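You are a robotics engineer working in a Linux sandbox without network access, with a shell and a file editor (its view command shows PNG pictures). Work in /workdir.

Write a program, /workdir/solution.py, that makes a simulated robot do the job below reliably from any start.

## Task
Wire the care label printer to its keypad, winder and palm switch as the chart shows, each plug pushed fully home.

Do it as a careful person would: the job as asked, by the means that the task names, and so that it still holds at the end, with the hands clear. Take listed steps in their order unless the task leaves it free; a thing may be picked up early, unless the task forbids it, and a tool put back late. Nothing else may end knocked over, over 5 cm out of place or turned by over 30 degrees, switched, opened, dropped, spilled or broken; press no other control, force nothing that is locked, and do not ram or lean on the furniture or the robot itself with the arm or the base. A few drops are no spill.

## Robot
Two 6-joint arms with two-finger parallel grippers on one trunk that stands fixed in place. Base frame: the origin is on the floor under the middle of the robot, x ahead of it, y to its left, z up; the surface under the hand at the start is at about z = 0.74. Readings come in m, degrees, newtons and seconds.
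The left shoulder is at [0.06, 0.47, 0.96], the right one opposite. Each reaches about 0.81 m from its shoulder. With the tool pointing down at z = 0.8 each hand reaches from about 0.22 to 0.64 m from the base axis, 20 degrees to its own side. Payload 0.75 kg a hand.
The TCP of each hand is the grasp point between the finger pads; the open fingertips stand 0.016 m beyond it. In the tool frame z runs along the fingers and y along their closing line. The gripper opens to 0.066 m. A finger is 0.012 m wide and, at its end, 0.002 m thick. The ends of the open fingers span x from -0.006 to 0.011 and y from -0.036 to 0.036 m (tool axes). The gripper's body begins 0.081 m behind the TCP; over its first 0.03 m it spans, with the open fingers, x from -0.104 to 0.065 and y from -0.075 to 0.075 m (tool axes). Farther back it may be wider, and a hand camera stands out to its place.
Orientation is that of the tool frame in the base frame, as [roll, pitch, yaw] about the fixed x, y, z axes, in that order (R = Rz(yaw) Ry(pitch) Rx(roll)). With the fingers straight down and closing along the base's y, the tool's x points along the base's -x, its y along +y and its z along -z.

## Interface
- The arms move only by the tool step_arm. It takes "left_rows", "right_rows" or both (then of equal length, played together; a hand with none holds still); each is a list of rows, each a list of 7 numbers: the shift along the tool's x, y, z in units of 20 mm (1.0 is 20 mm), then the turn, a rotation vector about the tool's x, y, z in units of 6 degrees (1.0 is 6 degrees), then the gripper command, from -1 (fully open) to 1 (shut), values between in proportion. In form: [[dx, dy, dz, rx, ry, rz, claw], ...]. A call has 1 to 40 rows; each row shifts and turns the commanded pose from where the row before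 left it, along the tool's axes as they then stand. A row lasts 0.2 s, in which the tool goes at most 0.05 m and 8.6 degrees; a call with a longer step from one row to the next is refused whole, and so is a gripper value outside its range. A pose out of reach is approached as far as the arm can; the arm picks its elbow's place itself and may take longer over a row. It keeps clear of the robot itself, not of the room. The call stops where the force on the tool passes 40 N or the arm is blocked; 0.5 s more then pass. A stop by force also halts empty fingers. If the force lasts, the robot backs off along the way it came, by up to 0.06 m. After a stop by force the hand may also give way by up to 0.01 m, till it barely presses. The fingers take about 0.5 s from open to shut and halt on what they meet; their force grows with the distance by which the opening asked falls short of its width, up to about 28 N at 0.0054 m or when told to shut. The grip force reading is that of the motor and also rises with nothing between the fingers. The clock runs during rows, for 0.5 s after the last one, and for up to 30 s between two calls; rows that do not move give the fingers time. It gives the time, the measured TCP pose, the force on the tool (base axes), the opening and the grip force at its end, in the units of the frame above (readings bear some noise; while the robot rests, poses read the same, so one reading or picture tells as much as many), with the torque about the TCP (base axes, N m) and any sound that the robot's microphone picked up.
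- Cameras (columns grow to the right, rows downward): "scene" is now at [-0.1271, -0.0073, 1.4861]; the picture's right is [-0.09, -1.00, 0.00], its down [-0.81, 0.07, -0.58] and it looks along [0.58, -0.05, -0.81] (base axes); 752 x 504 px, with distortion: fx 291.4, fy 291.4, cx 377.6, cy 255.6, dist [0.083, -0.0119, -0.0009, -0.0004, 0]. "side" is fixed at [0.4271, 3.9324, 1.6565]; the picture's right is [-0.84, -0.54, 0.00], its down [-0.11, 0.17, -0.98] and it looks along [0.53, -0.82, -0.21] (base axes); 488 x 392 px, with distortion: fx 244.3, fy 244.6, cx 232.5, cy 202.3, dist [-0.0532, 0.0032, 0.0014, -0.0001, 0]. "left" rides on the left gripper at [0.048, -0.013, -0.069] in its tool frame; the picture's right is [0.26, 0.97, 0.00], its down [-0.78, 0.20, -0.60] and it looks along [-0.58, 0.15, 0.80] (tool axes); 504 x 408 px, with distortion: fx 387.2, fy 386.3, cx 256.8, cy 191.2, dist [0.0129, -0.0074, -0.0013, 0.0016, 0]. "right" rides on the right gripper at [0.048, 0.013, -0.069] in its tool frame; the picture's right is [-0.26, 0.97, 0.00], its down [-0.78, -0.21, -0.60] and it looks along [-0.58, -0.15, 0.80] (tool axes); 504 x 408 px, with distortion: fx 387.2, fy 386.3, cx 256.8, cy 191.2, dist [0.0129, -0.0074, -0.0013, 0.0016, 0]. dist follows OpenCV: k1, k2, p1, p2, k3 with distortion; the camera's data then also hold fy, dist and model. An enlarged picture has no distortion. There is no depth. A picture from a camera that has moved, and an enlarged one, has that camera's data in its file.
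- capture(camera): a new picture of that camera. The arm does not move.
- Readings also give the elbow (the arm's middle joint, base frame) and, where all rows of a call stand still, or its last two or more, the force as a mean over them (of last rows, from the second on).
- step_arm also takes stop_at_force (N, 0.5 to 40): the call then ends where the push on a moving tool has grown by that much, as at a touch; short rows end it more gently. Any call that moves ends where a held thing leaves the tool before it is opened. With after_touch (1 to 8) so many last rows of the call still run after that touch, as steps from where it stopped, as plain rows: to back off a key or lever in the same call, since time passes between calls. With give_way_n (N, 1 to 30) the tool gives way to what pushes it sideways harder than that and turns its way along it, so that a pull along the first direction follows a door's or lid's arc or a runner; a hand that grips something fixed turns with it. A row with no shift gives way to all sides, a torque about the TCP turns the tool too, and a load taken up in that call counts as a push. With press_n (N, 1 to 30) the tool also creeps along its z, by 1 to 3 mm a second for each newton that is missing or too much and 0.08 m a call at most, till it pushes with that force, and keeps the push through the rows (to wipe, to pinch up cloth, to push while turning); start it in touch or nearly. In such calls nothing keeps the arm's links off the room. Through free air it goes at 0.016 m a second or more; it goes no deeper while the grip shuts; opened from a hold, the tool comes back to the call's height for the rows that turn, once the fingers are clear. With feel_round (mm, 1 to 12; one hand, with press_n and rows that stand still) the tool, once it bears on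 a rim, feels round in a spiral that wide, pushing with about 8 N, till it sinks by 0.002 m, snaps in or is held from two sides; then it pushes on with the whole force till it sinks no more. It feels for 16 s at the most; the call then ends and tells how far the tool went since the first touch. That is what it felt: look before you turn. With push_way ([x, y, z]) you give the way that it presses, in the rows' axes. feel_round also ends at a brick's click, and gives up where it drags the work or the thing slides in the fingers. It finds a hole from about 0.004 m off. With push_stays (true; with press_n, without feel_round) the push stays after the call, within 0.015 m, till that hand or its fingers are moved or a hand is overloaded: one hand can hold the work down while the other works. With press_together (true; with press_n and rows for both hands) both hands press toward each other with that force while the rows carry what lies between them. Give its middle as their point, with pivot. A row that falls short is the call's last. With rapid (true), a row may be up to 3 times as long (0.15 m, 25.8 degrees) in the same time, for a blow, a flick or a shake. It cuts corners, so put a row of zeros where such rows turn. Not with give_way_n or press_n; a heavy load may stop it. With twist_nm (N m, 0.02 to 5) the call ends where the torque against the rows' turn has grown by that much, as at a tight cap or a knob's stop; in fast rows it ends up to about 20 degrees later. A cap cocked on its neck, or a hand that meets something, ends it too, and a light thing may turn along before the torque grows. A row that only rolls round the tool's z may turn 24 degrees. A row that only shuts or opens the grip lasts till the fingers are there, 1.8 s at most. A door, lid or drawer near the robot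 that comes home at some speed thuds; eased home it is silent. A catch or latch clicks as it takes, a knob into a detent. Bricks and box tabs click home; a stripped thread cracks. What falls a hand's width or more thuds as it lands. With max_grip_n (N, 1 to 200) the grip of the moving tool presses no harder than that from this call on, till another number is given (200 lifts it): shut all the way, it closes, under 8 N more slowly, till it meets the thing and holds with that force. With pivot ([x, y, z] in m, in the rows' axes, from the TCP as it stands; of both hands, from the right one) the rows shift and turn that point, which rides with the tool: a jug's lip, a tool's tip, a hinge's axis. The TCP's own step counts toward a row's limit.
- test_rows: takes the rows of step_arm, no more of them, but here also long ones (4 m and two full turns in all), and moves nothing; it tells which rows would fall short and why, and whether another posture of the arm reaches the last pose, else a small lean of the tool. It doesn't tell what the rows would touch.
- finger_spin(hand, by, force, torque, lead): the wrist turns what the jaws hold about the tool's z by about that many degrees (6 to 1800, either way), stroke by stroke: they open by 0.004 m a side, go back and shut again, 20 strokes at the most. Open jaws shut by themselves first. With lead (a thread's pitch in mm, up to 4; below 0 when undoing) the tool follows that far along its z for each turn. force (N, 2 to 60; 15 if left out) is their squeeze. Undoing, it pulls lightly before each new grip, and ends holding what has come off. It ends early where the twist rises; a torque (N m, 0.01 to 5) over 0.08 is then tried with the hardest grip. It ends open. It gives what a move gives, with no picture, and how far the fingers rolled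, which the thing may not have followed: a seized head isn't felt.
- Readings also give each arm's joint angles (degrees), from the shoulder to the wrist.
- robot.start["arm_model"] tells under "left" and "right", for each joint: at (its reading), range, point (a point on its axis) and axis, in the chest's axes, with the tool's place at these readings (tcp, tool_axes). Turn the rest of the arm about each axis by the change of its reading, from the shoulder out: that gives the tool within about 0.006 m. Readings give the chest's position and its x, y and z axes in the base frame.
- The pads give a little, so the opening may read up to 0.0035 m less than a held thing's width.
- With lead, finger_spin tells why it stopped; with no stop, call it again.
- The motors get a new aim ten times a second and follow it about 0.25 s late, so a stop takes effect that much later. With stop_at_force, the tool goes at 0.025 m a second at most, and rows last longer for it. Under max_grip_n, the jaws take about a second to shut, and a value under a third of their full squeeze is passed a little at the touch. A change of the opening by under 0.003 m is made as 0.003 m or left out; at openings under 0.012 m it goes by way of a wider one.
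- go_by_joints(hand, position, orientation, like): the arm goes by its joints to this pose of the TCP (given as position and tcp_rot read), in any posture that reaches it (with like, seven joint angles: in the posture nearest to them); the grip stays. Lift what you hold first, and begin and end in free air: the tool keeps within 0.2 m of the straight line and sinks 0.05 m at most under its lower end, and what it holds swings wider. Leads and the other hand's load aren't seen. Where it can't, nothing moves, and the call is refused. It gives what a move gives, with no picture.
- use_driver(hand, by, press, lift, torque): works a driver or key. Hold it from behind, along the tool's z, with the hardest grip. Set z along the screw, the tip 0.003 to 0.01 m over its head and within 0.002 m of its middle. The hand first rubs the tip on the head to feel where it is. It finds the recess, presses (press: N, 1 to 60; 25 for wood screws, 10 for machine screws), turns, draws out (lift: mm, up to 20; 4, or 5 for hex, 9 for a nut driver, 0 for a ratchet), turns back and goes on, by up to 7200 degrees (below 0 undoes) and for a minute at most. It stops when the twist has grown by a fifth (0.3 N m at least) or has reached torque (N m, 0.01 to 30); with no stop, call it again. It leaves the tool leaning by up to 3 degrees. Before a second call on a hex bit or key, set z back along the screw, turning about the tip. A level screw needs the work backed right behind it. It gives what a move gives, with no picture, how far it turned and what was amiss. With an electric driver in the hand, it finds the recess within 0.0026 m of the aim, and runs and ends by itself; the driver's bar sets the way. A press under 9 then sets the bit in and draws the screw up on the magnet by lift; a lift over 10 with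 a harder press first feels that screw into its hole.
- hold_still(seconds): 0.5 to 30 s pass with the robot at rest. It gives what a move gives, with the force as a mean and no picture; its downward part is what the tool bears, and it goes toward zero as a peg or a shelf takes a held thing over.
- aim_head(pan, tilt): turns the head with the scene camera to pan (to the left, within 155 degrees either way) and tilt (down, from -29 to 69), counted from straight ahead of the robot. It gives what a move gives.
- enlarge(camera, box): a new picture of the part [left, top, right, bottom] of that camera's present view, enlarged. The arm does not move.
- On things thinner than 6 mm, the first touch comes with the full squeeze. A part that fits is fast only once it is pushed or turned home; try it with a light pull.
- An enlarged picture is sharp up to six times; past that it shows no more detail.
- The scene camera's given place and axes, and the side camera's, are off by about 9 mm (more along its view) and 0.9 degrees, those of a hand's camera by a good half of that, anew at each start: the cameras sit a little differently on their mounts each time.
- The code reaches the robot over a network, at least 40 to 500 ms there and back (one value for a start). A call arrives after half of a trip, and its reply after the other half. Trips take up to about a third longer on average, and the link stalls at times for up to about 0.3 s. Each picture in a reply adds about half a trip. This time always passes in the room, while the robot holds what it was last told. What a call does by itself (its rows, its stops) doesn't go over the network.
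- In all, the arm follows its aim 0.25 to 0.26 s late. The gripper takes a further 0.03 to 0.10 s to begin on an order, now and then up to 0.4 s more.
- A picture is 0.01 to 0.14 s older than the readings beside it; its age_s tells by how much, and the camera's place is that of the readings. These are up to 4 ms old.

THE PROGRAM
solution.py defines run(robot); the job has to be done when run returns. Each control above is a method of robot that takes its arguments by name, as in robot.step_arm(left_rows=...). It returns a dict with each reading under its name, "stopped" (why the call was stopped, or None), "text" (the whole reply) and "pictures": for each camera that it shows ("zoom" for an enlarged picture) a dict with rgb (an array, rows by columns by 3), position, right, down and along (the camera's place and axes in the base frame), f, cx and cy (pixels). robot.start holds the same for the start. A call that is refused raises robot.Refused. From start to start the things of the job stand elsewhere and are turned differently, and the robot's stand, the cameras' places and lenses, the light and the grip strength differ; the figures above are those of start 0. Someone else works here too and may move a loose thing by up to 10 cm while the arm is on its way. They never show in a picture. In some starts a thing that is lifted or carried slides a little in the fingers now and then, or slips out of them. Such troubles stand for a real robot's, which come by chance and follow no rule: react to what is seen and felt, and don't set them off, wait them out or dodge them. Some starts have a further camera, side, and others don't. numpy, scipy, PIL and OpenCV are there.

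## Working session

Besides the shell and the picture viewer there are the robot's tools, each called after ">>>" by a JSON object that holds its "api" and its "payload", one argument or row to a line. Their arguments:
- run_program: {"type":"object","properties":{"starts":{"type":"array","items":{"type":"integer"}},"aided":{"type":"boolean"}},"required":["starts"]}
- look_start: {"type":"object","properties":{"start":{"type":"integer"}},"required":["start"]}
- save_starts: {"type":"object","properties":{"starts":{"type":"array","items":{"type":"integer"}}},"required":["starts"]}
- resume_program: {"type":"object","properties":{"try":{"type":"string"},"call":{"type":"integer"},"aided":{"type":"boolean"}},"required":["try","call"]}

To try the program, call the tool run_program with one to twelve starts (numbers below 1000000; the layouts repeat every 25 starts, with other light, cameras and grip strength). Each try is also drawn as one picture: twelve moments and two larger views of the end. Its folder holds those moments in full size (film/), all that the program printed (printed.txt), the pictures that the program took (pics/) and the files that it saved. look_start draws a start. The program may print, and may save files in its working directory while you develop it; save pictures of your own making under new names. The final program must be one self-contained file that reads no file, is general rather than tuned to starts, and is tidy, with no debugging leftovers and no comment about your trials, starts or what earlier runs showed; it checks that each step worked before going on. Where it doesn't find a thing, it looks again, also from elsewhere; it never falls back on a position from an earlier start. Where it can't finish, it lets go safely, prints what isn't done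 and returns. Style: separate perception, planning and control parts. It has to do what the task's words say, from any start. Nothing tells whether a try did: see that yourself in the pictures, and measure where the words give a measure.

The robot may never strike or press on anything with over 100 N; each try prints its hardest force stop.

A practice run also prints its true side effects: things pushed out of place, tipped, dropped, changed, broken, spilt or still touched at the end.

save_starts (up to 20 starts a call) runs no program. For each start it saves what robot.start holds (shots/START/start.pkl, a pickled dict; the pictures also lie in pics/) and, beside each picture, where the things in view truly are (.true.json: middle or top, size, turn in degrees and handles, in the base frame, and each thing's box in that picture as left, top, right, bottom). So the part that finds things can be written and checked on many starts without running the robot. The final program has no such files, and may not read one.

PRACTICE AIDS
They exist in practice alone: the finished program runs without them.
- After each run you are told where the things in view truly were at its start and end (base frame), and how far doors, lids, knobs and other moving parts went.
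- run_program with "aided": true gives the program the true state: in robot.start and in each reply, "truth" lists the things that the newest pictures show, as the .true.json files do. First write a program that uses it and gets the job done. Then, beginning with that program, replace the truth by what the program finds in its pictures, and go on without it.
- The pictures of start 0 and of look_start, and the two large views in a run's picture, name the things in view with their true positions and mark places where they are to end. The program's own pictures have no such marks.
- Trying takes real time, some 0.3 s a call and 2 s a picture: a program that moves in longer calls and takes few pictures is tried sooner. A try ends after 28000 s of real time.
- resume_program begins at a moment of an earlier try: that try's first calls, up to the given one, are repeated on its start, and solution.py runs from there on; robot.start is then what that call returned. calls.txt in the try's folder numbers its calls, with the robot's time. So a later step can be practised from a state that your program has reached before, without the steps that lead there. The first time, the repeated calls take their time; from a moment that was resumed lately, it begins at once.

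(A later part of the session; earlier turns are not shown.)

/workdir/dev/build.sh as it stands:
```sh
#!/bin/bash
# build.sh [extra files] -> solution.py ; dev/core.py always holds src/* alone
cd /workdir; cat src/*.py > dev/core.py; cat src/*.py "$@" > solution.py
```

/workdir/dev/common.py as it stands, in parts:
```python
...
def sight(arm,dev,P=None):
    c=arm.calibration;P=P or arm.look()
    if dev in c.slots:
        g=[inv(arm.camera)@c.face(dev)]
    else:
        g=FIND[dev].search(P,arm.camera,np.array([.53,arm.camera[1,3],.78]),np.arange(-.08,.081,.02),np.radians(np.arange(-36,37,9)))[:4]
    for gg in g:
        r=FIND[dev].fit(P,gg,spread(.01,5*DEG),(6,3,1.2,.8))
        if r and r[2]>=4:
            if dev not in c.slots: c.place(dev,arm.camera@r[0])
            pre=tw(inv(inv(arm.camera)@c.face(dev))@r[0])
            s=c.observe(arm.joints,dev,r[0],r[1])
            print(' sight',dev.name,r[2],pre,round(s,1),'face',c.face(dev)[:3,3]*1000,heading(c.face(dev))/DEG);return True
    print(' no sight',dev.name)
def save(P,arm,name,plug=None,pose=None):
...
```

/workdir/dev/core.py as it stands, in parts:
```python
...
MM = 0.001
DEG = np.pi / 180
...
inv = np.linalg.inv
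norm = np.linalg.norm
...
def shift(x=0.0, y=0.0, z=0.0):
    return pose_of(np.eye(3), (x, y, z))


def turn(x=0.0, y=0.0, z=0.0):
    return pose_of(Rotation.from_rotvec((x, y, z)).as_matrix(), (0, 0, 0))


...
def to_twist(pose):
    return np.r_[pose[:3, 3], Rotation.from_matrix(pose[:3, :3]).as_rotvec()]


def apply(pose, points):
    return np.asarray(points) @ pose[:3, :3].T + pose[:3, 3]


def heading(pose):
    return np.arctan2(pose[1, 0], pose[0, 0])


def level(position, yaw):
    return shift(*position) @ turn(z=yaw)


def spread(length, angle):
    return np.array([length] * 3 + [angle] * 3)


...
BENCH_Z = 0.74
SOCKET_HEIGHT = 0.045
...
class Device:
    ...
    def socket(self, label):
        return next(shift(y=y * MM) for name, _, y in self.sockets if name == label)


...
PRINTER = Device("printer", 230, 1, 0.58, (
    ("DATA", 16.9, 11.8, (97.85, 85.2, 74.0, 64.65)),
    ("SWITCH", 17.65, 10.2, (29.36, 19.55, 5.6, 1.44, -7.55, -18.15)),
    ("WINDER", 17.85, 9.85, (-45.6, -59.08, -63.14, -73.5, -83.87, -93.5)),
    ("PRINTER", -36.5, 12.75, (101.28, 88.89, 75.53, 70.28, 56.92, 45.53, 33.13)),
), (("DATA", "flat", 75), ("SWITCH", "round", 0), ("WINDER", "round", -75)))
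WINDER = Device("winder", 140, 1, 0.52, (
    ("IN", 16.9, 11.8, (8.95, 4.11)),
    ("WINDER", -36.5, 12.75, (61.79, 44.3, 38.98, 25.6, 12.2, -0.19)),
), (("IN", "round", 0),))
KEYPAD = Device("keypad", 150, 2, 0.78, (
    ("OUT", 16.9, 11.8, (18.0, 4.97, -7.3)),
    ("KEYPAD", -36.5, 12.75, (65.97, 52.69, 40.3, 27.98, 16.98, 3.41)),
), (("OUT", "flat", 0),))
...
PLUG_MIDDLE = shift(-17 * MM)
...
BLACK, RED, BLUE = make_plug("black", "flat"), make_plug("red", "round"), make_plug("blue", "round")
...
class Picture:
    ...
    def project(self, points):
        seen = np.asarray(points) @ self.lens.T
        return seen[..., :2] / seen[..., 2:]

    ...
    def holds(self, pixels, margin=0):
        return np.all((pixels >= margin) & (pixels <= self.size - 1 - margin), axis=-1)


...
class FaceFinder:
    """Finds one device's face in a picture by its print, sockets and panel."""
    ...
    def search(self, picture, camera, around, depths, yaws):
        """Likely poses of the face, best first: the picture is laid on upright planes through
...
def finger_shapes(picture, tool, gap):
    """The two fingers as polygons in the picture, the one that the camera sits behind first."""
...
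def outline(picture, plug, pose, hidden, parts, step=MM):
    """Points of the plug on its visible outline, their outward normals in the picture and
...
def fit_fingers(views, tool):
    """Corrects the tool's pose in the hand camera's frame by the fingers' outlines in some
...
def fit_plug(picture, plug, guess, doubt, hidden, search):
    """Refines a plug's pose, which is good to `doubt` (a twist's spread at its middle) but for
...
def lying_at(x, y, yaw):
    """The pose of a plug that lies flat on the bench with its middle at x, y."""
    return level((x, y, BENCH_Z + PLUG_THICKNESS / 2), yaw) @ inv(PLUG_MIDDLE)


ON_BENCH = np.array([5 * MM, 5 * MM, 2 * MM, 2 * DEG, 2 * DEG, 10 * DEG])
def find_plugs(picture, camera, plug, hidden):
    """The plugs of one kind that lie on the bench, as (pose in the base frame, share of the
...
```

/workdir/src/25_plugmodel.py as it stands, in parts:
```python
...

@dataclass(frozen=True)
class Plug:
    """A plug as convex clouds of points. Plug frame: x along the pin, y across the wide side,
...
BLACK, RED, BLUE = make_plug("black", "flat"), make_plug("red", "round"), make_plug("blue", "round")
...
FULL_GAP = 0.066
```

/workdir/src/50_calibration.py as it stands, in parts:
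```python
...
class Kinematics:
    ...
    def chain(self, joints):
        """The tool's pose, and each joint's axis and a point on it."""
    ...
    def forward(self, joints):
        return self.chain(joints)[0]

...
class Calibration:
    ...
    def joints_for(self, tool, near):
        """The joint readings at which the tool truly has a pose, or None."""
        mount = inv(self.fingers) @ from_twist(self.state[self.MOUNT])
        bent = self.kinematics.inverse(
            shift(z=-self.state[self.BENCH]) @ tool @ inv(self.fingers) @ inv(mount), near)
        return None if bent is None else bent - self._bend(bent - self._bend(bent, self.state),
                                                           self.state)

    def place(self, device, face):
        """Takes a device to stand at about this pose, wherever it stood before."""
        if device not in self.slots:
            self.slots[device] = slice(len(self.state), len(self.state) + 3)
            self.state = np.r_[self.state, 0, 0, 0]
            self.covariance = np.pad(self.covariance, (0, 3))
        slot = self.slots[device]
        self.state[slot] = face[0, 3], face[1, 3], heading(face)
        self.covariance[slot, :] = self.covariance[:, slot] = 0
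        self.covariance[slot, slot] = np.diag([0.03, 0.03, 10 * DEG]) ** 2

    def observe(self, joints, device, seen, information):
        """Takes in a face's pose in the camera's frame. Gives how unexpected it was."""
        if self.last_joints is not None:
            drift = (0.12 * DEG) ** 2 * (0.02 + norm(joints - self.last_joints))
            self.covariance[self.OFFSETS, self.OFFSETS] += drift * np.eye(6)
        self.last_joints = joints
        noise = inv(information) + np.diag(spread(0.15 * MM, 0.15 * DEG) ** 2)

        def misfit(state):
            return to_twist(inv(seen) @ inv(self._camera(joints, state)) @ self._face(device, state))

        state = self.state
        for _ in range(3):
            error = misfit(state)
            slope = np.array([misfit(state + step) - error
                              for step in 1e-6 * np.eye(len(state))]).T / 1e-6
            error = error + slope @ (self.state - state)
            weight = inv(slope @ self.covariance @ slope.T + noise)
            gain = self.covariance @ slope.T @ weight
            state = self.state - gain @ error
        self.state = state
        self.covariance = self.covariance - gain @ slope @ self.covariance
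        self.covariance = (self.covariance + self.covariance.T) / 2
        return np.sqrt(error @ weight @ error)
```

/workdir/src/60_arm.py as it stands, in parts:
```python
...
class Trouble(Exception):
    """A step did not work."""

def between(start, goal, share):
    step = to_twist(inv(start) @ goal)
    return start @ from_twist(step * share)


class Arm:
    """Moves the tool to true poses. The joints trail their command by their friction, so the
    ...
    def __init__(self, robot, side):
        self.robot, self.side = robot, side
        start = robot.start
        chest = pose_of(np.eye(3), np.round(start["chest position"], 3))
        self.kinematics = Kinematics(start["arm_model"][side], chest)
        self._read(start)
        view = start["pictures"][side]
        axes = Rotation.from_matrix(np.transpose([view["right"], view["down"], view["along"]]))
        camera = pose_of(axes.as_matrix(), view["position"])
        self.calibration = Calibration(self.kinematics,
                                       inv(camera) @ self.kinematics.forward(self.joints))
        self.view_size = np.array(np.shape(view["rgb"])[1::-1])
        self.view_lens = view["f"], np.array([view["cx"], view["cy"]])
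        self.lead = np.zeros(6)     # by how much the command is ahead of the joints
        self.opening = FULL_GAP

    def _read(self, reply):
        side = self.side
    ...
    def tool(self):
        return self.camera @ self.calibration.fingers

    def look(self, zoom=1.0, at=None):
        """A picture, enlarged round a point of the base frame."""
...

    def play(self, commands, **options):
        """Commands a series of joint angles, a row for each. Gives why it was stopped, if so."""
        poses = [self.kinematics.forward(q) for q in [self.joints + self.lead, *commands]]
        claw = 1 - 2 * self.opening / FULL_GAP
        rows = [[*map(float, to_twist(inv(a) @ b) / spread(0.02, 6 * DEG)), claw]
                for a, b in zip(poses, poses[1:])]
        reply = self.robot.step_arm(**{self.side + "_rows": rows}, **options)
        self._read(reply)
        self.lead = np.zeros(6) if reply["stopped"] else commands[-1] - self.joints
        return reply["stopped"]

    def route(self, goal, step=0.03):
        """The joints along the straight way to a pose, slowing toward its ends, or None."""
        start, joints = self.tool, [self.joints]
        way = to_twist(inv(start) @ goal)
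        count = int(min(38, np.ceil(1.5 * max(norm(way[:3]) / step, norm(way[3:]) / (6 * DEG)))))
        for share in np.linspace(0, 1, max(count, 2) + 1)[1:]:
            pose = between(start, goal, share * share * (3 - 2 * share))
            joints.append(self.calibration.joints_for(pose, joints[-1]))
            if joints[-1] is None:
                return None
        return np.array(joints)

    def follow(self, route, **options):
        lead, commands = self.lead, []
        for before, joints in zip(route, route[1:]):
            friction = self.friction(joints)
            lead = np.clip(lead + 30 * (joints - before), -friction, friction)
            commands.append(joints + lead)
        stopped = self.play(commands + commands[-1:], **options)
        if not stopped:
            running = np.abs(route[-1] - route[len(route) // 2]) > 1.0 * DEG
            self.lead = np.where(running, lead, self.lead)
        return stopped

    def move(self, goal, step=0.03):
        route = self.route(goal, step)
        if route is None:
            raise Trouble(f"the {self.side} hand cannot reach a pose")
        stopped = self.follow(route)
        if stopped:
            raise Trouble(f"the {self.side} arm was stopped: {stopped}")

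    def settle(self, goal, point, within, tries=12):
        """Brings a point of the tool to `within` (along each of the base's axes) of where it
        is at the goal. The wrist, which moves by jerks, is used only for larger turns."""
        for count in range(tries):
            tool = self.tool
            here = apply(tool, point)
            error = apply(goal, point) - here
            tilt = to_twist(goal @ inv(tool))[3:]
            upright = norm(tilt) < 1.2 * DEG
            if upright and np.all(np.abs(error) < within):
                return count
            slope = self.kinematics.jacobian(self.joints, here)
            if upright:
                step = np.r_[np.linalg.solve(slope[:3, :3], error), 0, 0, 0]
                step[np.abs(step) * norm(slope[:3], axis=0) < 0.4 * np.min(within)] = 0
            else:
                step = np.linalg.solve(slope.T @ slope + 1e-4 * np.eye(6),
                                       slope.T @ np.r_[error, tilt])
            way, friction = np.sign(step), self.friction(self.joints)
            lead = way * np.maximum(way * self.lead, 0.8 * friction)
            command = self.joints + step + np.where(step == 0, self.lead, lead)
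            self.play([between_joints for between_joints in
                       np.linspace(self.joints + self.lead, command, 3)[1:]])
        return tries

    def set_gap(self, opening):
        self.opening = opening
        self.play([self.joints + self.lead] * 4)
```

```bash
cd /workdir
cat > dev/layouts.py <<'E'
import sys,pickle,json; sys.path.insert(0,'dev')
from core import *
np.set_printoptions(precision=0, suppress=True, linewidth=220)
import glob
def things(s):
    T={}
    for f in glob.glob(f'shots/{s}/pics/*.true.json'):
        for t in json.load(open(f))['things']:
            if not any(np.allclose(t['centre'],u['centre']) for u in T.get(t['name'],[])): T.setdefault(t['name'],[]).append(t)
    return T
def face(t):
    a=np.radians(t['yaw']+90);return level((*t['centre'][:2],.785),a)@shift(-.06)
def plugpose(t,pl): return level(t['centre'],np.radians(t['yaw']+90))@shift((.046-pl.pin_length)/2)
if __name__=='__main__':
  for s in range(15):
    T=things(s);st=pickle.load(open(f'shots/{s}/start.pkl','rb'))
    P,W,K=face(T['care label printer'][0]),face(T['label winder'][0]),face(T['label keypad'][0])
    ps=T['palm switch'][0];c=apply(inv(W)@level(ps['centre'],np.radians(ps['yaw']+90)),[(x*.0375,y*.0375,0) for x in(-1,1) for y in(-1,1)])
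    bl=sorted([plugpose(t,BLUE) for t in T['blue plug']],key=lambda p:-p[1,3]);bk=sorted([plugpose(t,BLACK) for t in T['black plug']],key=lambda p:-p[1,3])
    c2=apply(inv(bl[1])@level(ps['centre'],np.radians(ps['yaw']+90)),[(x*.0375,y*.0375,0) for x in(-1,1) for y in(-1,1)])
    boot=lambda p:apply(p,(-.046,0,0))
    d=lambda a,b:round(1000*norm(boot(a)-boot(b)))
    D=P@PRINTER.socket('DATA');Wi=P@PRINTER.socket('WINDER')
    def wr(p,sy,pitch=20): return round(1000*norm(apply(p@PLUG_MIDDLE@turn(y=np.pi-pitch*DEG),(0,0,-.212))-(.06,sy,.96)))
    print(s,'palm vs IN: x',c[:,0].max()*1000//1,'y',c[:,1].max()*1000//1,'vs plug y',c2[:,1].max()*1000//1,'| black keypad first',d(K,bk[1]),'DATA first',d(D,bk[0]),'| blue printer first',d(Wi,bl[1]),'winder first',d(W,bl[0]),'| wrist DATA',wr(D,-.47),wr(D,-.47,32),'plug',wr(bk[1],-.47),'key',wr(K,.47),wr(bk[0],.47), 'tip gap',[round(1000*-apply(inv(f),apply(p,(pl.pin_length,0,0)))[0]) for f,p,pl in((K,bk[0],BLACK),(P,bk[1],BLACK),(P,bl[0],BLUE),(W,bl[1],BLUE))])
E
python3 dev/layouts.py
```

```text
0 palm vs IN: x -37.0 y -64.0 vs plug y -46.0 | black keypad first 190 DATA first 202 | blue printer first 195 winder first 202 | wrist DATA 550 523 plug 508 key 529 478 tip gap [45, 90, 129, 74]
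1 palm vs IN: x -28.0 y -24.0 vs plug y -63.0 | black keypad first 113 DATA first 267 | blue printer first 151 winder first 208 | wrist DATA 536 506 plug 558 key 517 423 tip gap [66, 31, 51, 24]
2 palm vs IN: x -48.0 y -88.0 vs plug y -49.0 | black keypad first 130 DATA first 238 | blue printer first 182 winder first 184 | wrist DATA 527 501 plug 534 key 548 433 tip gap [103, 20, 59, 98]
3 palm vs IN: x -87.0 y -32.0 vs plug y -61.0 | black keypad first 182 DATA first 245 | blue printer first 162 winder first 196 | wrist DATA 528 497 plug 451 key 535 437 tip gap [118, 112, 56, 45]
4 palm vs IN: x -38.0 y -57.0 vs plug y 2.0 | black keypad first 240 DATA first 204 | blue printer first 165 winder first 182 | wrist DATA 529 503 plug 393 key 564 465 tip gap [152, 134, 32, 103]Traceback (most recent call last):
  File "/workdir/dev/layouts.py", line 17, in <module>
    P,W,K=face(T['care label printer'][0]),face(T['label winder'][0]),face(T['label keypad'][0])
                                                ~^^^^^^^^^^^^^^^^
KeyError: 'label winder'
```

```bash
cd /workdir; sed -i "s/^    T=things(s);st=.*/    T=things(s)\n    if any(len(T.get(k,[]))<n for k,n in (('label winder',1),('label keypad',1),('blue plug',2),('black plug',2),('palm switch',1))): print(s,{k:[t['centre'] for t in v] for k,v in T.items() if 'lead' not in k});continue/" dev/layouts.py; python3 dev/layouts.py | tail -n 10
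```

```text
5 {'black plug': [[0.412, 0.171, 0.747], [0.417, -0.014, 0.747]], 'blue plug': [[0.416, -0.221, 0.747], [0.391, -0.379, 0.748]], 'red plug': [[0.419, -0.127, 0.747]], 'label keypad': [[0.608, 0.094, 0.782]], 'care label printer': [[0.587, -0.16, 0.82]]}
6 palm vs IN: x -107.0 y -41.0 vs plug y -47.0 | black keypad first 117 DATA first 229 | blue printer first 171 winder first 197 | wrist DATA 529 503 plug 526 key 552 441 tip gap [105, 21, 41, 70]
7 palm vs IN: x -24.0 y -69.0 vs plug y -77.0 | black keypad first 185 DATA first 233 | blue printer first 166 winder first 197 | wrist DATA 602 578 plug 589 key 548 438 tip gap [64, 138, 57, 62]
8 palm vs IN: x -23.0 y -70.0 vs plug y -162.0 | black keypad first 140 DATA first 258 | blue printer first 186 winder first 303 | wrist DATA 511 480 plug 503 key 527 415 tip gap [94, 60, 125, 133]
9 palm vs IN: x -74.0 y -53.0 vs plug y -128.0 | black keypad first 238 DATA first 235 | blue printer first 141 winder first 332 | wrist DATA 527 500 plug 485 key 539 413 tip gap [141, 126, 192, 163]
10 palm vs IN: x -61.0 y -31.0 vs plug y -170.0 | black keypad first 271 DATA first 186 | blue printer first 115 winder first 327 | wrist DATA 536 510 plug 473 key 530 447 tip gap [106, 180, 80, 94]
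11 palm vs IN: x -46.0 y -62.0 vs plug y -25.0 | black keypad first 163 DATA first 242 | blue printer first 194 winder first 194 | wrist DATA 515 484 plug 533 key 553 446 tip gap [34, 91, 66, 106]
12 palm vs IN: x -39.0 y -72.0 vs plug y -51.0 | black keypad first 215 DATA first 189 | blue printer first 176 winder first 223 | wrist DATA 539 516 plug 446 key 550 462 tip gap [94, 114, 114, 86]
13 palm vs IN: x -89.0 y -55.0 vs plug y -40.0 | black keypad first 232 DATA first 175 | blue printer first 195 winder first 209 | wrist DATA 545 523 plug 456 key 593 475 tip gap [87, 159, 58, 130]
14 palm vs IN: x -98.0 y -48.0 vs plug y -47.0 | black keypad first 166 DATA first 197 | blue printer first 188 winder first 193 | wrist DATA 511 479 plug 484 key 539 481 tip gap [48, 29, 70, 81]
```

```bash
cd /workdir; python3 - <<'E'
s=open('src/60_arm.py').read()
a=s.index('    def play(self');b=s.index('    def route(self')
s=s[:a]+'''    def _step(self, steps, **options):
        claw = 1 - 2 * self.opening / FULL_GAP
        rows = [[*map(float, step / spread(0.02, 6 * DEG)), claw] for step in steps]
        reply = self.robot.step_arm(**{self.side + "_rows": rows}, **options)
        self._read(reply)
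        return reply

    def play(self, commands):
        """Commands a series of joint angles, a row for each."""
        poses = [self.kinematics.forward(q) for q in [self.joints + self.lead, *commands]]
        steps = []
        for before, pose in zip(poses, poses[1:]):
            way = to_twist(inv(before) @ pose)
            parts = 1 + int(max(norm(way[:3]) / 0.045, norm(way[3:]) / (8 * DEG)))
            steps += [way / parts] * parts
        for first in range(0, len(steps), 40):
            stopped = self._step(steps[first:first + 40])["stopped"]
            if stopped:
                self.lead = LEAD_AT_REST
                raise Trouble(f"the {self.side} arm {stopped}")
        self.lead = commands[-1] - self.joints

    def press(self, way, force, rows):
        """Pushes along a direction of the base frame, giving way to its sides. Tells whether
        a snap was heard."""
        reply = self._step(np.zeros((rows, 6)), press_n=force, give_way_n=1,
                           push_way=list(map(float, way @ self.tool[:3, :3])))
        self.lead = LEAD_AT_REST
        return "snap" in reply["text"]

'''+s[b:]
a=s.index('    def follow(self');b=s.index('    def settle(self')
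s=s[:a]+'''    def move(self, goal, step=0.03):
        route = self.route(goal, step)
        if route is None:
            raise Trouble(f"the {self.side} hand cannot reach a pose")
        lead, commands = self.lead, []
        for before, joints in zip(route, route[1:]):
            friction = self.friction(joints)
            lead = np.clip(lead + 30 * (joints - before), -friction, friction)
            commands.append(joints + lead)
        self.play(commands + commands[-1:])
        running = np.abs(route[-1] - route[len(route) // 2]) > 1.0 * DEG
        self.lead = np.where(running, lead, self.lead)

'''+s[b:]
s=s.replace('''            self.play([between_joints for between_joints in
                       np.linspace(self.joints + self.lead, command, 3)[1:]])''','''            self.play(np.linspace(self.joints + self.lead, command, 3)[1:])''')
s=s.replace('''def between(''','''LEAD_AT_REST = np.array([0, 0.6, -0.25, 0, 0, 0]) * DEG   # with the command on the reading


def between(''')
open('src/60_arm.py','w').write(s)

s=open('src/50_calibration.py').read()
s=s.replace('''    def observe(self, joints, device, seen, information):
        """Takes in a face's pose in the camera's frame. Gives how unexpected it was."""
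''','''    def observe(self, joints, device, seen, information):
        """Takes in a face's pose in the camera's frame. If that is far from what was expected,
        the device has moved."""
        if device not in self.slots or not self._update(joints, device, seen, information, 6):
            self._place(device, self.camera(joints) @ seen)
            self._update(joints, device, seen, information, 12)

    def _update(self, joints, device, seen, information, limit):
''').replace('def place(self','def _place(self')
s=s.replace('''        self.state = state
''','''        if error @ weight @ error > limit ** 2:
            return False
        self.state = state
''').replace("        return np.sqrt(error @ weight @ error)\n","        return True\n")
open('src/50_calibration.py','w').write(s)
E
cat > src/70_planning.py <<'E'
# ======================================================================================
# Planning: what goes where, and the hand's poses for it
# ======================================================================================

@dataclass(frozen=True, eq=False)
class Link:
    """One plug, the socket that the chart gives it and the hand on that side."""
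    plug: Plug
    device: Device
    label: str
    side: str

    def __str__(self):
        return f"{self.plug.colour} plug in {self.label} of the {self.device.name}"


# The chart, lead by lead; a lead's left socket comes first.
CHART = (
    (Link(BLACK, KEYPAD, "OUT", "left"), Link(BLACK, PRINTER, "DATA", "right")),
    (Link(BLUE, PRINTER, "WINDER", "right"), Link(BLUE, WINDER, "IN", "right")),
    (Link(RED, PRINTER, "SWITCH", "right"),),
)

OUTWARD = {"left": 1, "right": -1}
GRIP_POINT = np.array([2.3, 0, 12.3]) * MM   # in the tool's frame: the middle of a held plug
CARRY_Z = BENCH_Z + 0.075
TRAVEL_Z = BENCH_Z + 0.12


def upright(pitch):
    """The tool pointing down and, by `pitch` degrees, ahead."""
    return turn(y=np.pi - pitch * DEG)


def grip_at(pitch):
    """The tool's pose in the frame of the plug that it holds."""
    return PLUG_MIDDLE @ upright(pitch) @ shift(*-GRIP_POINT)


def at_height(pose, z):
    return shift(z=z - pose[2, 3]) @ pose


def parking(side):
    return level((0.33, 0.36 * OUTWARD[side], BENCH_Z + 0.26), 0) @ upright(5)


def view_of(arm, target, yaw, pitch, distance):
    """The tool's pose from which its camera looks at a point."""
    camera = inv(arm.calibration.fingers)
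    return level(target, yaw) @ upright(pitch) @ shift(*-camera[:3, 3] - distance * camera[:3, 2])


def ease(arm, poses):
    """How far, in degrees, the arm stays from being stretched and its wrist from being
    straight in all these poses of the tool; below 0 where it can't take one well."""
    worst = 0.0
    for pose in poses:
        joints = arm.calibration.joints_for(pose, arm.working_joints)
        if joints is None:
            return -np.inf
        worst = min(worst, joints[2] / DEG - 50, joints[4] / DEG - 18)
    return worst + 25


def choose_grip(arm, plug_poses):
    """The grip with which the arm best holds a plug in all these poses, or None."""
    def merit(pitch):
        tools = [pose @ grip_at(pitch) for pose in plug_poses]
        return ease(arm, tools + [at_height(tool, TRAVEL_Z) for tool in tools])

    pitch = max(range(12, 45, 4), key=lambda pitch: merit(pitch) - 0.5 * abs(pitch - 20))
    return grip_at(pitch) if merit(pitch) > 0 else None


def in_order(links, sockets, plugs):
    """A lead's links, the one first that leaves the lead most slack to its other plug."""
    if len(links) != 2 or len(plugs) != 2:
        return links
    boots = [[apply(pose, (-0.046, 0, 0)) for pose in poses] for poses in (sockets, plugs)]
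    spans = [norm(boots[0][k] - boots[1][1 - k]) for k in (0, 1)]
    return links if spans[0] <= spans[1] else links[::-1]


def clear_of(faces, pose, goal, reach):
    """The two poses drawn back so far that a tip `reach` ahead of them passes in front of
    the devices on the way from one to the other."""
    ends = np.array([apply(p, (reach, 0, 0)) for p in (pose, goal)])
    tips = np.linspace(*ends, 20)
    back = 0.0
    for device, face in faces.items():
        local = apply(inv(face), tips)
        before = np.abs(local[:, 1]) < device.width / 2 * MM + 0.025
        back = max(back, np.max(local[before, 0] + 0.012, initial=0))
    return shift(-back) @ pose, shift(-back) @ goal


E
cat > src/80_job.py <<'E'
# ======================================================================================
# The job
# ======================================================================================

OPEN_GAP = 0.034
IN_HAND = np.array([2 * MM, 0.7 * MM, 2 * MM, 2 * DEG, 4 * DEG, 2 * DEG])
IN_SOCKET = np.array([10 * MM, 0.7 * MM, 0.5 * MM, 2 * DEG, 1.5 * DEG, 1.5 * DEG])
HOME_WITHIN = 1.2 * MM
TRIES = 6


def note(*things):
    pass


class Hand:
    """An arm with what it does by sight: finding faces and plugs, and handling a plug."""

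    FINDERS = {device: FaceFinder(device) for device in (PRINTER, WINDER, KEYPAD)}

    def __init__(self, robot, side):
        self.arm = Arm(robot, side)
        self.calibration = self.arm.calibration
        self.plug = None    # the plug in the fingers
        self.held = None    # its pose in the camera's frame

    # ---- seeing

    def hidden(self, picture):
        gap = self.arm.gap + (MM if self.plug else 0)
        return finger_shapes(picture, self.calibration.fingers, gap)

    def find_fingers(self):
        arm = self.arm
        for x, y in ((0.36, 0.25), (0.33, 0.35), (0.4, 0.15)):
            arm.move(view_of(arm, (x, y * OUTWARD[arm.side], BENCH_Z), 0, -10, 0.3))
            views = []
            for opening in (0.04, FULL_GAP):
                arm.set_gap(opening)
                views.append((arm.look(), arm.gap))
            fingers, share = fit_fingers(views, self.calibration.fingers)
            note("fingers", share, inv(self.calibration.fingers) @ fingers)
            if share > 0.6:
                self.calibration.fingers = fingers
                return
        raise Trouble(f"the {arm.side} camera does not make out its fingers")

    def sight(self, device, picture, search=True):
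        """Looks for a device's face where it was last seen, and then all over the picture."""
        arm, finder = self.arm, self.FINDERS[device]

        def guesses():
            if device in self.calibration.slots:
                yield inv(arm.camera) @ self.calibration.face(device), 3
            if search:
                ray = arm.camera[:3, 2]
                ahead = arm.camera[:3, 3] + ray * (0.53 - arm.camera[0, 3]) / ray[0]
                around = np.array([*ahead[:2], BENCH_Z + SOCKET_HEIGHT])
                for guess in finder.search(picture, arm.camera, around, np.arange(-0.12, 0.121, 0.02),
                                           np.arange(-45, 46, 9) * DEG)[:4]:
                    yield guess, 6

        for guess, marks in guesses():
            fit = finder.fit(picture, guess, spread(0.01, 5 * DEG), (6, 3, 1.2, 0.8))
            if fit and fit[2] >= marks:
                note("sight", device.name, fit[2], inv(guess) @ fit[0])
                self.calibration.observe(arm.joints, device, *fit[:2])
                return True
        note("no sight", device.name)
        return False

    def find_device(self, device, places):
        """Looks along the bench for a device, and then at its face from near by."""
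        arm = self.arm
        for pitch, y in itertools.product((20, 8), places):
            goal = view_of(arm, (0.53, y, BENCH_Z + SOCKET_HEIGHT), 0, pitch, 0.28)
            if ease(arm, [goal]) > 0:
                self.travel(goal)
                if self.sight(device, arm.look()):
                    break
        else:
            raise Trouble(f"the {device.name} is not to be seen")
        for yaw, pitch in ((-10, 10), (12, 25)):
            face = self.calibration.face(device)
            goal = view_of(arm, face[:3, 3], heading(face) + yaw * DEG, pitch, 0.2)
            if ease(arm, [goal]) > 0:
                self.travel(goal)
                self.sight(device, arm.look())

    def socket(self, link):
        return self.calibration.face(link.device) @ link.device.socket(link.label)

    def see_plug(self, plug, pose, doubt, search):
        """A plug's pose in the base frame, from a close look where it is thought to be."""
        arm = self.arm
        picture = arm.look(1.4, apply(pose, (-0.012, 0, 0)))
        seen, share = fit_plug(picture, plug, inv(arm.camera) @ pose, doubt, self.hidden(picture),
                               search)
        note("plug", share, inv(pose) @ arm.camera @ seen, picture, plug, seen, self)
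        return arm.camera @ seen if share > 0.6 else None

    def see_held(self):
        if not 0.012 < self.arm.gap < 0.0205:
            raise Trouble("the plug is not rightly between the fingers")
        seen = self.see_plug(self.plug, self.arm.camera @ self.held, IN_HAND, 4 * MM)
        if seen is None:
            raise Trouble("the plug is not to be made out between the fingers")
        self.held = inv(self.arm.camera) @ seen

    # ---- moving

    def travel(self, goal):
        """Goes to a pose over whatever lies on the bench."""
        arm = self.arm
        if norm(goal[:2, 3] - arm.tool[:2, 3]) > 0.04:
            if arm.tool[2, 3] < TRAVEL_Z - 0.015:
                arm.move(at_height(arm.tool, TRAVEL_Z))
            if goal[2, 3] < TRAVEL_Z - 0.015:
                arm.move(at_height(goal, TRAVEL_Z))
        arm.move(goal)

    def holding_at(self, pose):
        """The tool's pose at which the held plug has this one."""
        return pose @ inv(self.held) @ self.calibration.fingers

    @property
    def carried(self):
        return self.arm.camera @ self.held

    def take(self, plug, pose, grip, on_bench):
        """Comes down on a plug, looking again at each stage, and shuts the fingers on it."""
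        arm = self.arm
        self.travel(shift(z=0.055) @ pose @ grip)
        arm.set_gap(OPEN_GAP)
        for height in (0.02, 0.002):
            pose = self.see_plug(plug, pose, ON_BENCH, 10 * MM)
            if pose is None:
                raise Trouble("the plug is no longer where it was")
            pose = as_it_lies(pose) if on_bench else pose
            arm.move(shift(z=height) @ pose @ grip, 0.015)
        note("settle", arm.settle(pose @ grip, GRIP_POINT, np.array([1.5, 1.5, 1.0]) * MM))
        seen = self.see_plug(plug, pose, ON_BENCH, 6 * MM)
        if seen is None or norm((inv(pose) @ seen)[:2, 3]) > 4 * MM:
            raise Trouble("the plug is not between the open fingers")
        self.plug, self.held = plug, inv(arm.camera) @ seen
        arm.set_gap(0)
        self.see_held()

    def bring(self, link):
        """Carries the held plug to just before its socket and lines it up."""
        arm, tip = self.arm, self.plug.pin_length
        faces = {device: self.calibration.face(device) for device in self.calibration.slots}
        lifted = at_height(self.carried, CARRY_Z)
        over = at_height(self.socket(link) @ shift(-tip - 0.02), CARRY_Z)
        arm.move(self.holding_at(lifted), 0.02)
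        for pose in clear_of(faces, lifted, over, tip):
            if norm(to_twist(inv(self.carried) @ pose)[:3]) > 8 * MM:
                arm.move(self.holding_at(pose), 0.02)
        self.see_held()
        for distance in (0.02, 0.007):
            arm.move(self.holding_at(self.socket(link) @ shift(-tip - distance)), 0.01)
            if not self.sight(link.device, arm.look(), search=False):
                raise Trouble(f"the {link.device.name} is no longer where it was")
            self.see_held()

    def tip_offset(self, link):
        """Where the held plug's tip is in the socket's frame."""
        return apply(inv(self.socket(link)) @ self.carried, (self.plug.pin_length, 0, 0))

    def enter(self, link):
        """Starts the pin in its socket."""
        arm, tip = self.arm, self.plug.pin_length
        point = apply(inv(self.calibration.fingers) @ self.held, (tip, 0, 0))
        goal = self.holding_at(self.socket(link) @ shift(-tip - 0.003))
        arm.move(goal, 0.003)
        note("settle", arm.settle(goal, point, np.array([1.5, 0.6, 0.6]) * MM),
             inv(self.socket(link)) @ self.carried @ shift(tip))
        arm.move(self.holding_at(self.socket(link) @ shift(-tip / 2)), 0.003)
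        note("entered", inv(self.socket(link)) @ self.carried @ shift(tip), arm.force)

    def push_home(self, link):
        for force in (8, 11, 14, 17, 20, 23):
            snapped = self.arm.press(self.socket(link)[:3, 0], force, 6)
            note("press", force, snapped, inv(self.socket(link)) @ self.carried @ shift(self.plug.pin_length), self.arm.force)
            if snapped:
                return
        raise Trouble("the plug does not go home")

    def let_go(self):
        self.plug = None
        self.arm.set_gap(OPEN_GAP)
        self.arm.move(at_height(shift(-0.005) @ self.arm.tool, max(TRAVEL_Z, self.arm.tool[2, 3])), 0.02)
        self.arm.set_gap(FULL_GAP)

    def inspect(self, link):
        """Looks at a socket. Gives the pose of the plug in it, or None if it is empty."""
        arm = self.arm
        socket = self.socket(link)
        self.travel(view_of(arm, apply(socket, (-0.01, 0, 0)), heading(socket), 12, 0.15))
        if not self.sight(link.device, arm.look()):
            raise Trouble(f"the {link.device.name} is no longer where it was")
        return self.see_plug(link.plug, self.socket(link) @ shift(-link.plug.pin_length / 3), IN_SOCKET, 0.02)


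def as_it_lies(pose):
    middle = (pose @ PLUG_MIDDLE)[:3, 3]
    return lying_at(*middle[:2], heading(pose))


class Job:
    def __init__(self, robot):
        self.hands = {side: Hand(robot, side) for side in OUTWARD}
        self.done = set()

    def use(self, side):
        """A hand, once the other one is out of its way."""
        for other, hand in self.hands.items():
            if other != side and norm(hand.arm.tool[:3, 3] - parking(other)[:3, 3]) > 0.03:
                hand.travel(parking(other))
        return self.hands[side]

    def prepare(self):
        hand = self.use("left")
        hand.find_fingers()
        hand.find_device(KEYPAD, (0.1, 0.22, 0.0))
        hand = self.use("right")
        hand.find_fingers()
        hand.find_device(WINDER, (-0.37, -0.49, -0.25))
        hand.find_device(PRINTER, (-0.14, -0.02, -0.26))

    def survey(self, plug, count, near):
        """Up to `count` loose plugs of a kind, from left to right; the search starts at y = `near`."""
        found = []
        for x, pitch in ((0.38, -10), (0.3, -18)):
            for y in sorted((0.26, 0.12, -0.05, -0.2, -0.35), key=lambda y: abs(y - near)):
                hand = self.use("left" if y > 0 else "right")
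                arm = hand.arm
                hand.travel(view_of(arm, (x, y, BENCH_Z), 0, pitch, 0.3))
                picture = arm.look()
                for pose, share in find_plugs(picture, arm.camera, plug, hand.hidden(picture)):
                    note("found", share, pose, picture, plug, inv(arm.camera) @ pose, hand)
                    seated = [self.hands[link.side].socket(link) for link in self.done if link.plug is plug]
                    if all(norm(pose[:2, 3] - other[:2, 3]) > 0.02 for other in found) and all(
                            norm(np.cross(other[:3, 3] - arm.camera[:3, 3], (pose[:3, 3] - arm.camera[:3, 3]) / norm(pose[:3, 3] - arm.camera[:3, 3]))) > 0.015 for other in seated):
                        found.append(as_it_lies(pose))
                if len(found) >= count:
                    return sorted(found, key=lambda pose: -pose[1, 3])
        return sorted(found, key=lambda pose: -pose[1, 3])

    def connect(self, link, lead):
        for _ in range(TRIES):
            hand = self.use(link.side)
            try:
                pose = hand.inspect(link)
                socket = hand.socket(link)
                note("inspect", link, None if pose is None else inv(socket) @ pose)
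                if pose is not None and (inv(socket) @ pose)[0, 3] > -HOME_WITHIN:
                    self.done.add(link)
                    return
                if pose is None:
                    open_links = [other for other in lead if other not in self.done]
                    plugs = self.survey(link.plug, len(open_links), socket[1, 3])
                    if not plugs:
                        raise Trouble("no loose plug is to be seen")
                    pose = plugs[0 if link is lead[0] else -1]
                    hand = self.use(link.side)
                    grip = choose_grip(hand.arm, [pose, socket])
                    if grip is None:
                        raise Trouble("the plug lies out of reach")
                    hand.take(link.plug, pose, grip, True)
                    hand.bring(link)
                    hand.enter(link)
                else:
                    hand.take(link.plug, pose, choose_grip(hand.arm, [socket]), False)
                hand.push_home(link)
                hand.let_go()
            except Trouble as trouble:
                print(f"{link}: {trouble}")
                hand.let_go()
                return

    def run(self):
        self.prepare()
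        for lead in CHART:
            sockets = [self.hands[link.side].socket(link) for link in lead]
            plugs = self.survey(lead[0].plug, 2, sockets[0][1, 3]) if len(lead) == 2 else []
            for link in in_order(lead, sockets, plugs):
                self.connect(link, lead)
        for side, hand in self.hands.items():
            hand.travel(parking(side))
        for link in itertools.chain(*CHART):
            print("done:" if link in self.done else "NOT done:", link)


def run(robot):
    Job(robot).run()
E
python3 - <<'E'
s=open('/workdir/src/60_arm.py').read()
s=s.replace("        self.opening = FULL_GAP\n","        self.opening = FULL_GAP\n        self.working_joints = np.array([-35 * OUTWARD[side], 20, 100, 0, 45, -35 * OUTWARD[side]]) * DEG\n")
open('/workdir/src/60_arm.py','w').write(s)
s=open('/workdir/src/25_plugmodel.py').read()
s=s.replace("@dataclass(frozen=True)\nclass Plug","@dataclass(frozen=True, eq=False)\nclass Plug")
open('/workdir/src/25_plugmodel.py','w').write(s)
E
cat > dev/debug.py <<'E'


# ---- development only
import pickle, os
np.set_printoptions(precision=1, suppress=True, linewidth=220)
class Rec:
    def __init__(s, robot):
        s.robot=robot;s.start=robot.start;s.Refused=robot.Refused;s.n=0;s.last=robot.start;s.truth=None
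    def __getattr__(s,name):
        def f(**kw):
            r=getattr(s.robot,name)(**kw);s.n+=1
            if name!='enlarge':
                s.last=r
                for l in r['text'].split('\n'):
                    if l.startswith('heard') or 'fell short' in l or 'short' in l: note('   ',l)
            if r.get('truth'): s.truth=r['truth']
            return r
        return f
REC=None;LOG=None;SHOTS=[]
def note(*things):
    out=[];things=list(things)
    if len(things)>4 and isinstance(things[-4],Picture):
        P,plug,pose,hand=things[-4:];things=things[:-4]
        im=cv2.resize(np.uint8(P.rgb)[...,::-1].copy(),None,fx=2,fy=2,interpolation=cv2.INTER_CUBIC);hid=hand.hidden(P)
        for h in hid: cv2.polylines(im,[np.int32(h*2+.5)],True,(255,0,255),1)
        try:
            for u in P.project(apply(pose,outline(P,plug,pose,hid,('body','boot','pin'))[0])): cv2.circle(im,tuple(int(round(a*2+.5)) for a in u),1,(0,255,0),-1)
        except Exception as e: pass
        os.makedirs('dbg',exist_ok=True);cv2.imwrite(f'dbg/{REC.n:03d}.jpg',im)
        SHOTS.append(dict(n=REC.n,tag=things[0],share=things[1],rgb=np.uint8(P.rgb),f=P.f,cx=P.lens[0,2],cy=P.lens[1,2],colour=plug.colour,pose=pose,camera=hand.arm.camera,fingers=hand.calibration.fingers,gap=hand.arm.gap,held=hand.plug is not None,truth=REC.truth,faces={d.name:hand.calibration.face(d) for d in hand.calibration.slots}))
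    for t in things:
        if isinstance(t,np.ndarray) and t.shape==(4,4): t=to_twist(t)/spread(MM,DEG)
        if isinstance(t,float): t=round(t,2)
        out.append(str(t))
    LOG.write(f'{REC.n} {REC.last["time"]} '+' '.join(out)+'\n');LOG.flush()
_print=print
def print(*a): _print(*a);note('PRINT',*a)
_run=run
def run(robot):
    global REC,LOG
    REC=Rec(robot);LOG=open('log.txt','w')
    try: _run(REC)
    finally: pickle.dump(SHOTS,open('shots.pkl','wb'))
E
dev/build.sh dev/debug.py; python3 -c "import solution"
```

```text
(no output)
```

>>> {"api": "run_program", "payload": {
  "starts": [1]
}}

```text
start 1: the program ran to its end; ended at 296 s after 233 calls; force stops 4, the hardest at 40 N; side effects: none; picture: runs/011_start1/film.png
truly, at the start (base frame, m): black lead middle [0.351, 0.072, 0.743]; black plug middle [0.423, 0.178, 0.747], turned -80.0 degrees; black plug middle [0.455, -0.004, 0.747], turned -80.0 degrees; blue lead middle [0.358, -0.283, 0.743]; blue plug middle [0.441, -0.195, 0.747], turned -84.0 degrees; blue plug middle [0.457, -0.354, 0.747], turned -84.0 degrees; red lead middle [0.329, -0.295, 0.743]; red plug middle [0.434, -0.131, 0.747], turned -83.0 degrees; palm switch middle [0.454, -0.456, 0.77], turned -83.0 degrees; label winder middle [0.58, -0.387, 0.807], turned -88.0 degrees; label keypad middle [0.566, 0.081, 0.782], turned -96.0 degrees; care label printer middle [0.586, -0.145, 0.82], turned -85.0 degrees
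truly, at the end (base frame, m): black lead middle [0.387, 0.019, 0.743]; black plug middle [0.471, 0.091, 0.747], turned -98.0 degrees; black plug middle [0.486, -0.036, 0.747], turned -72.0 degrees; blue lead middle [0.412, -0.299, 0.757]; blue plug middle [0.526, -0.226, 0.785], turned -85.0 degrees; blue plug middle [0.478, -0.396, 0.747], turned -103.0 degrees; red lead middle [0.353, -0.295, 0.743]; red plug middle [0.488, -0.155, 0.747], turned -92.0 degrees; palm switch middle [0.454, -0.456, 0.77], turned -83.0 degrees; label winder middle [0.58, -0.387, 0.807], turned -88.0 degrees; care label printer middle [0.587, -0.145, 0.82], turned -85.0 degrees; label keypad middle [0.566, 0.081, 0.782], turned -96.0 degrees
black plug in OUT of the keypad: the keypad is no longer where it was
black plug in DATA of the printer: the plug does not go home
blue plug in IN of the winder: the winder is no longer where it was
red plug in SWITCH of the printer: the plug does not go home
NOT done: black plug in OUT of the keypad
NOT done: black plug in DATA of the printer
done: blue plug in WINDER of the printer
NOT done: blue plug in IN of the winder
NOT done: red plug in SWITCH of the printer
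```

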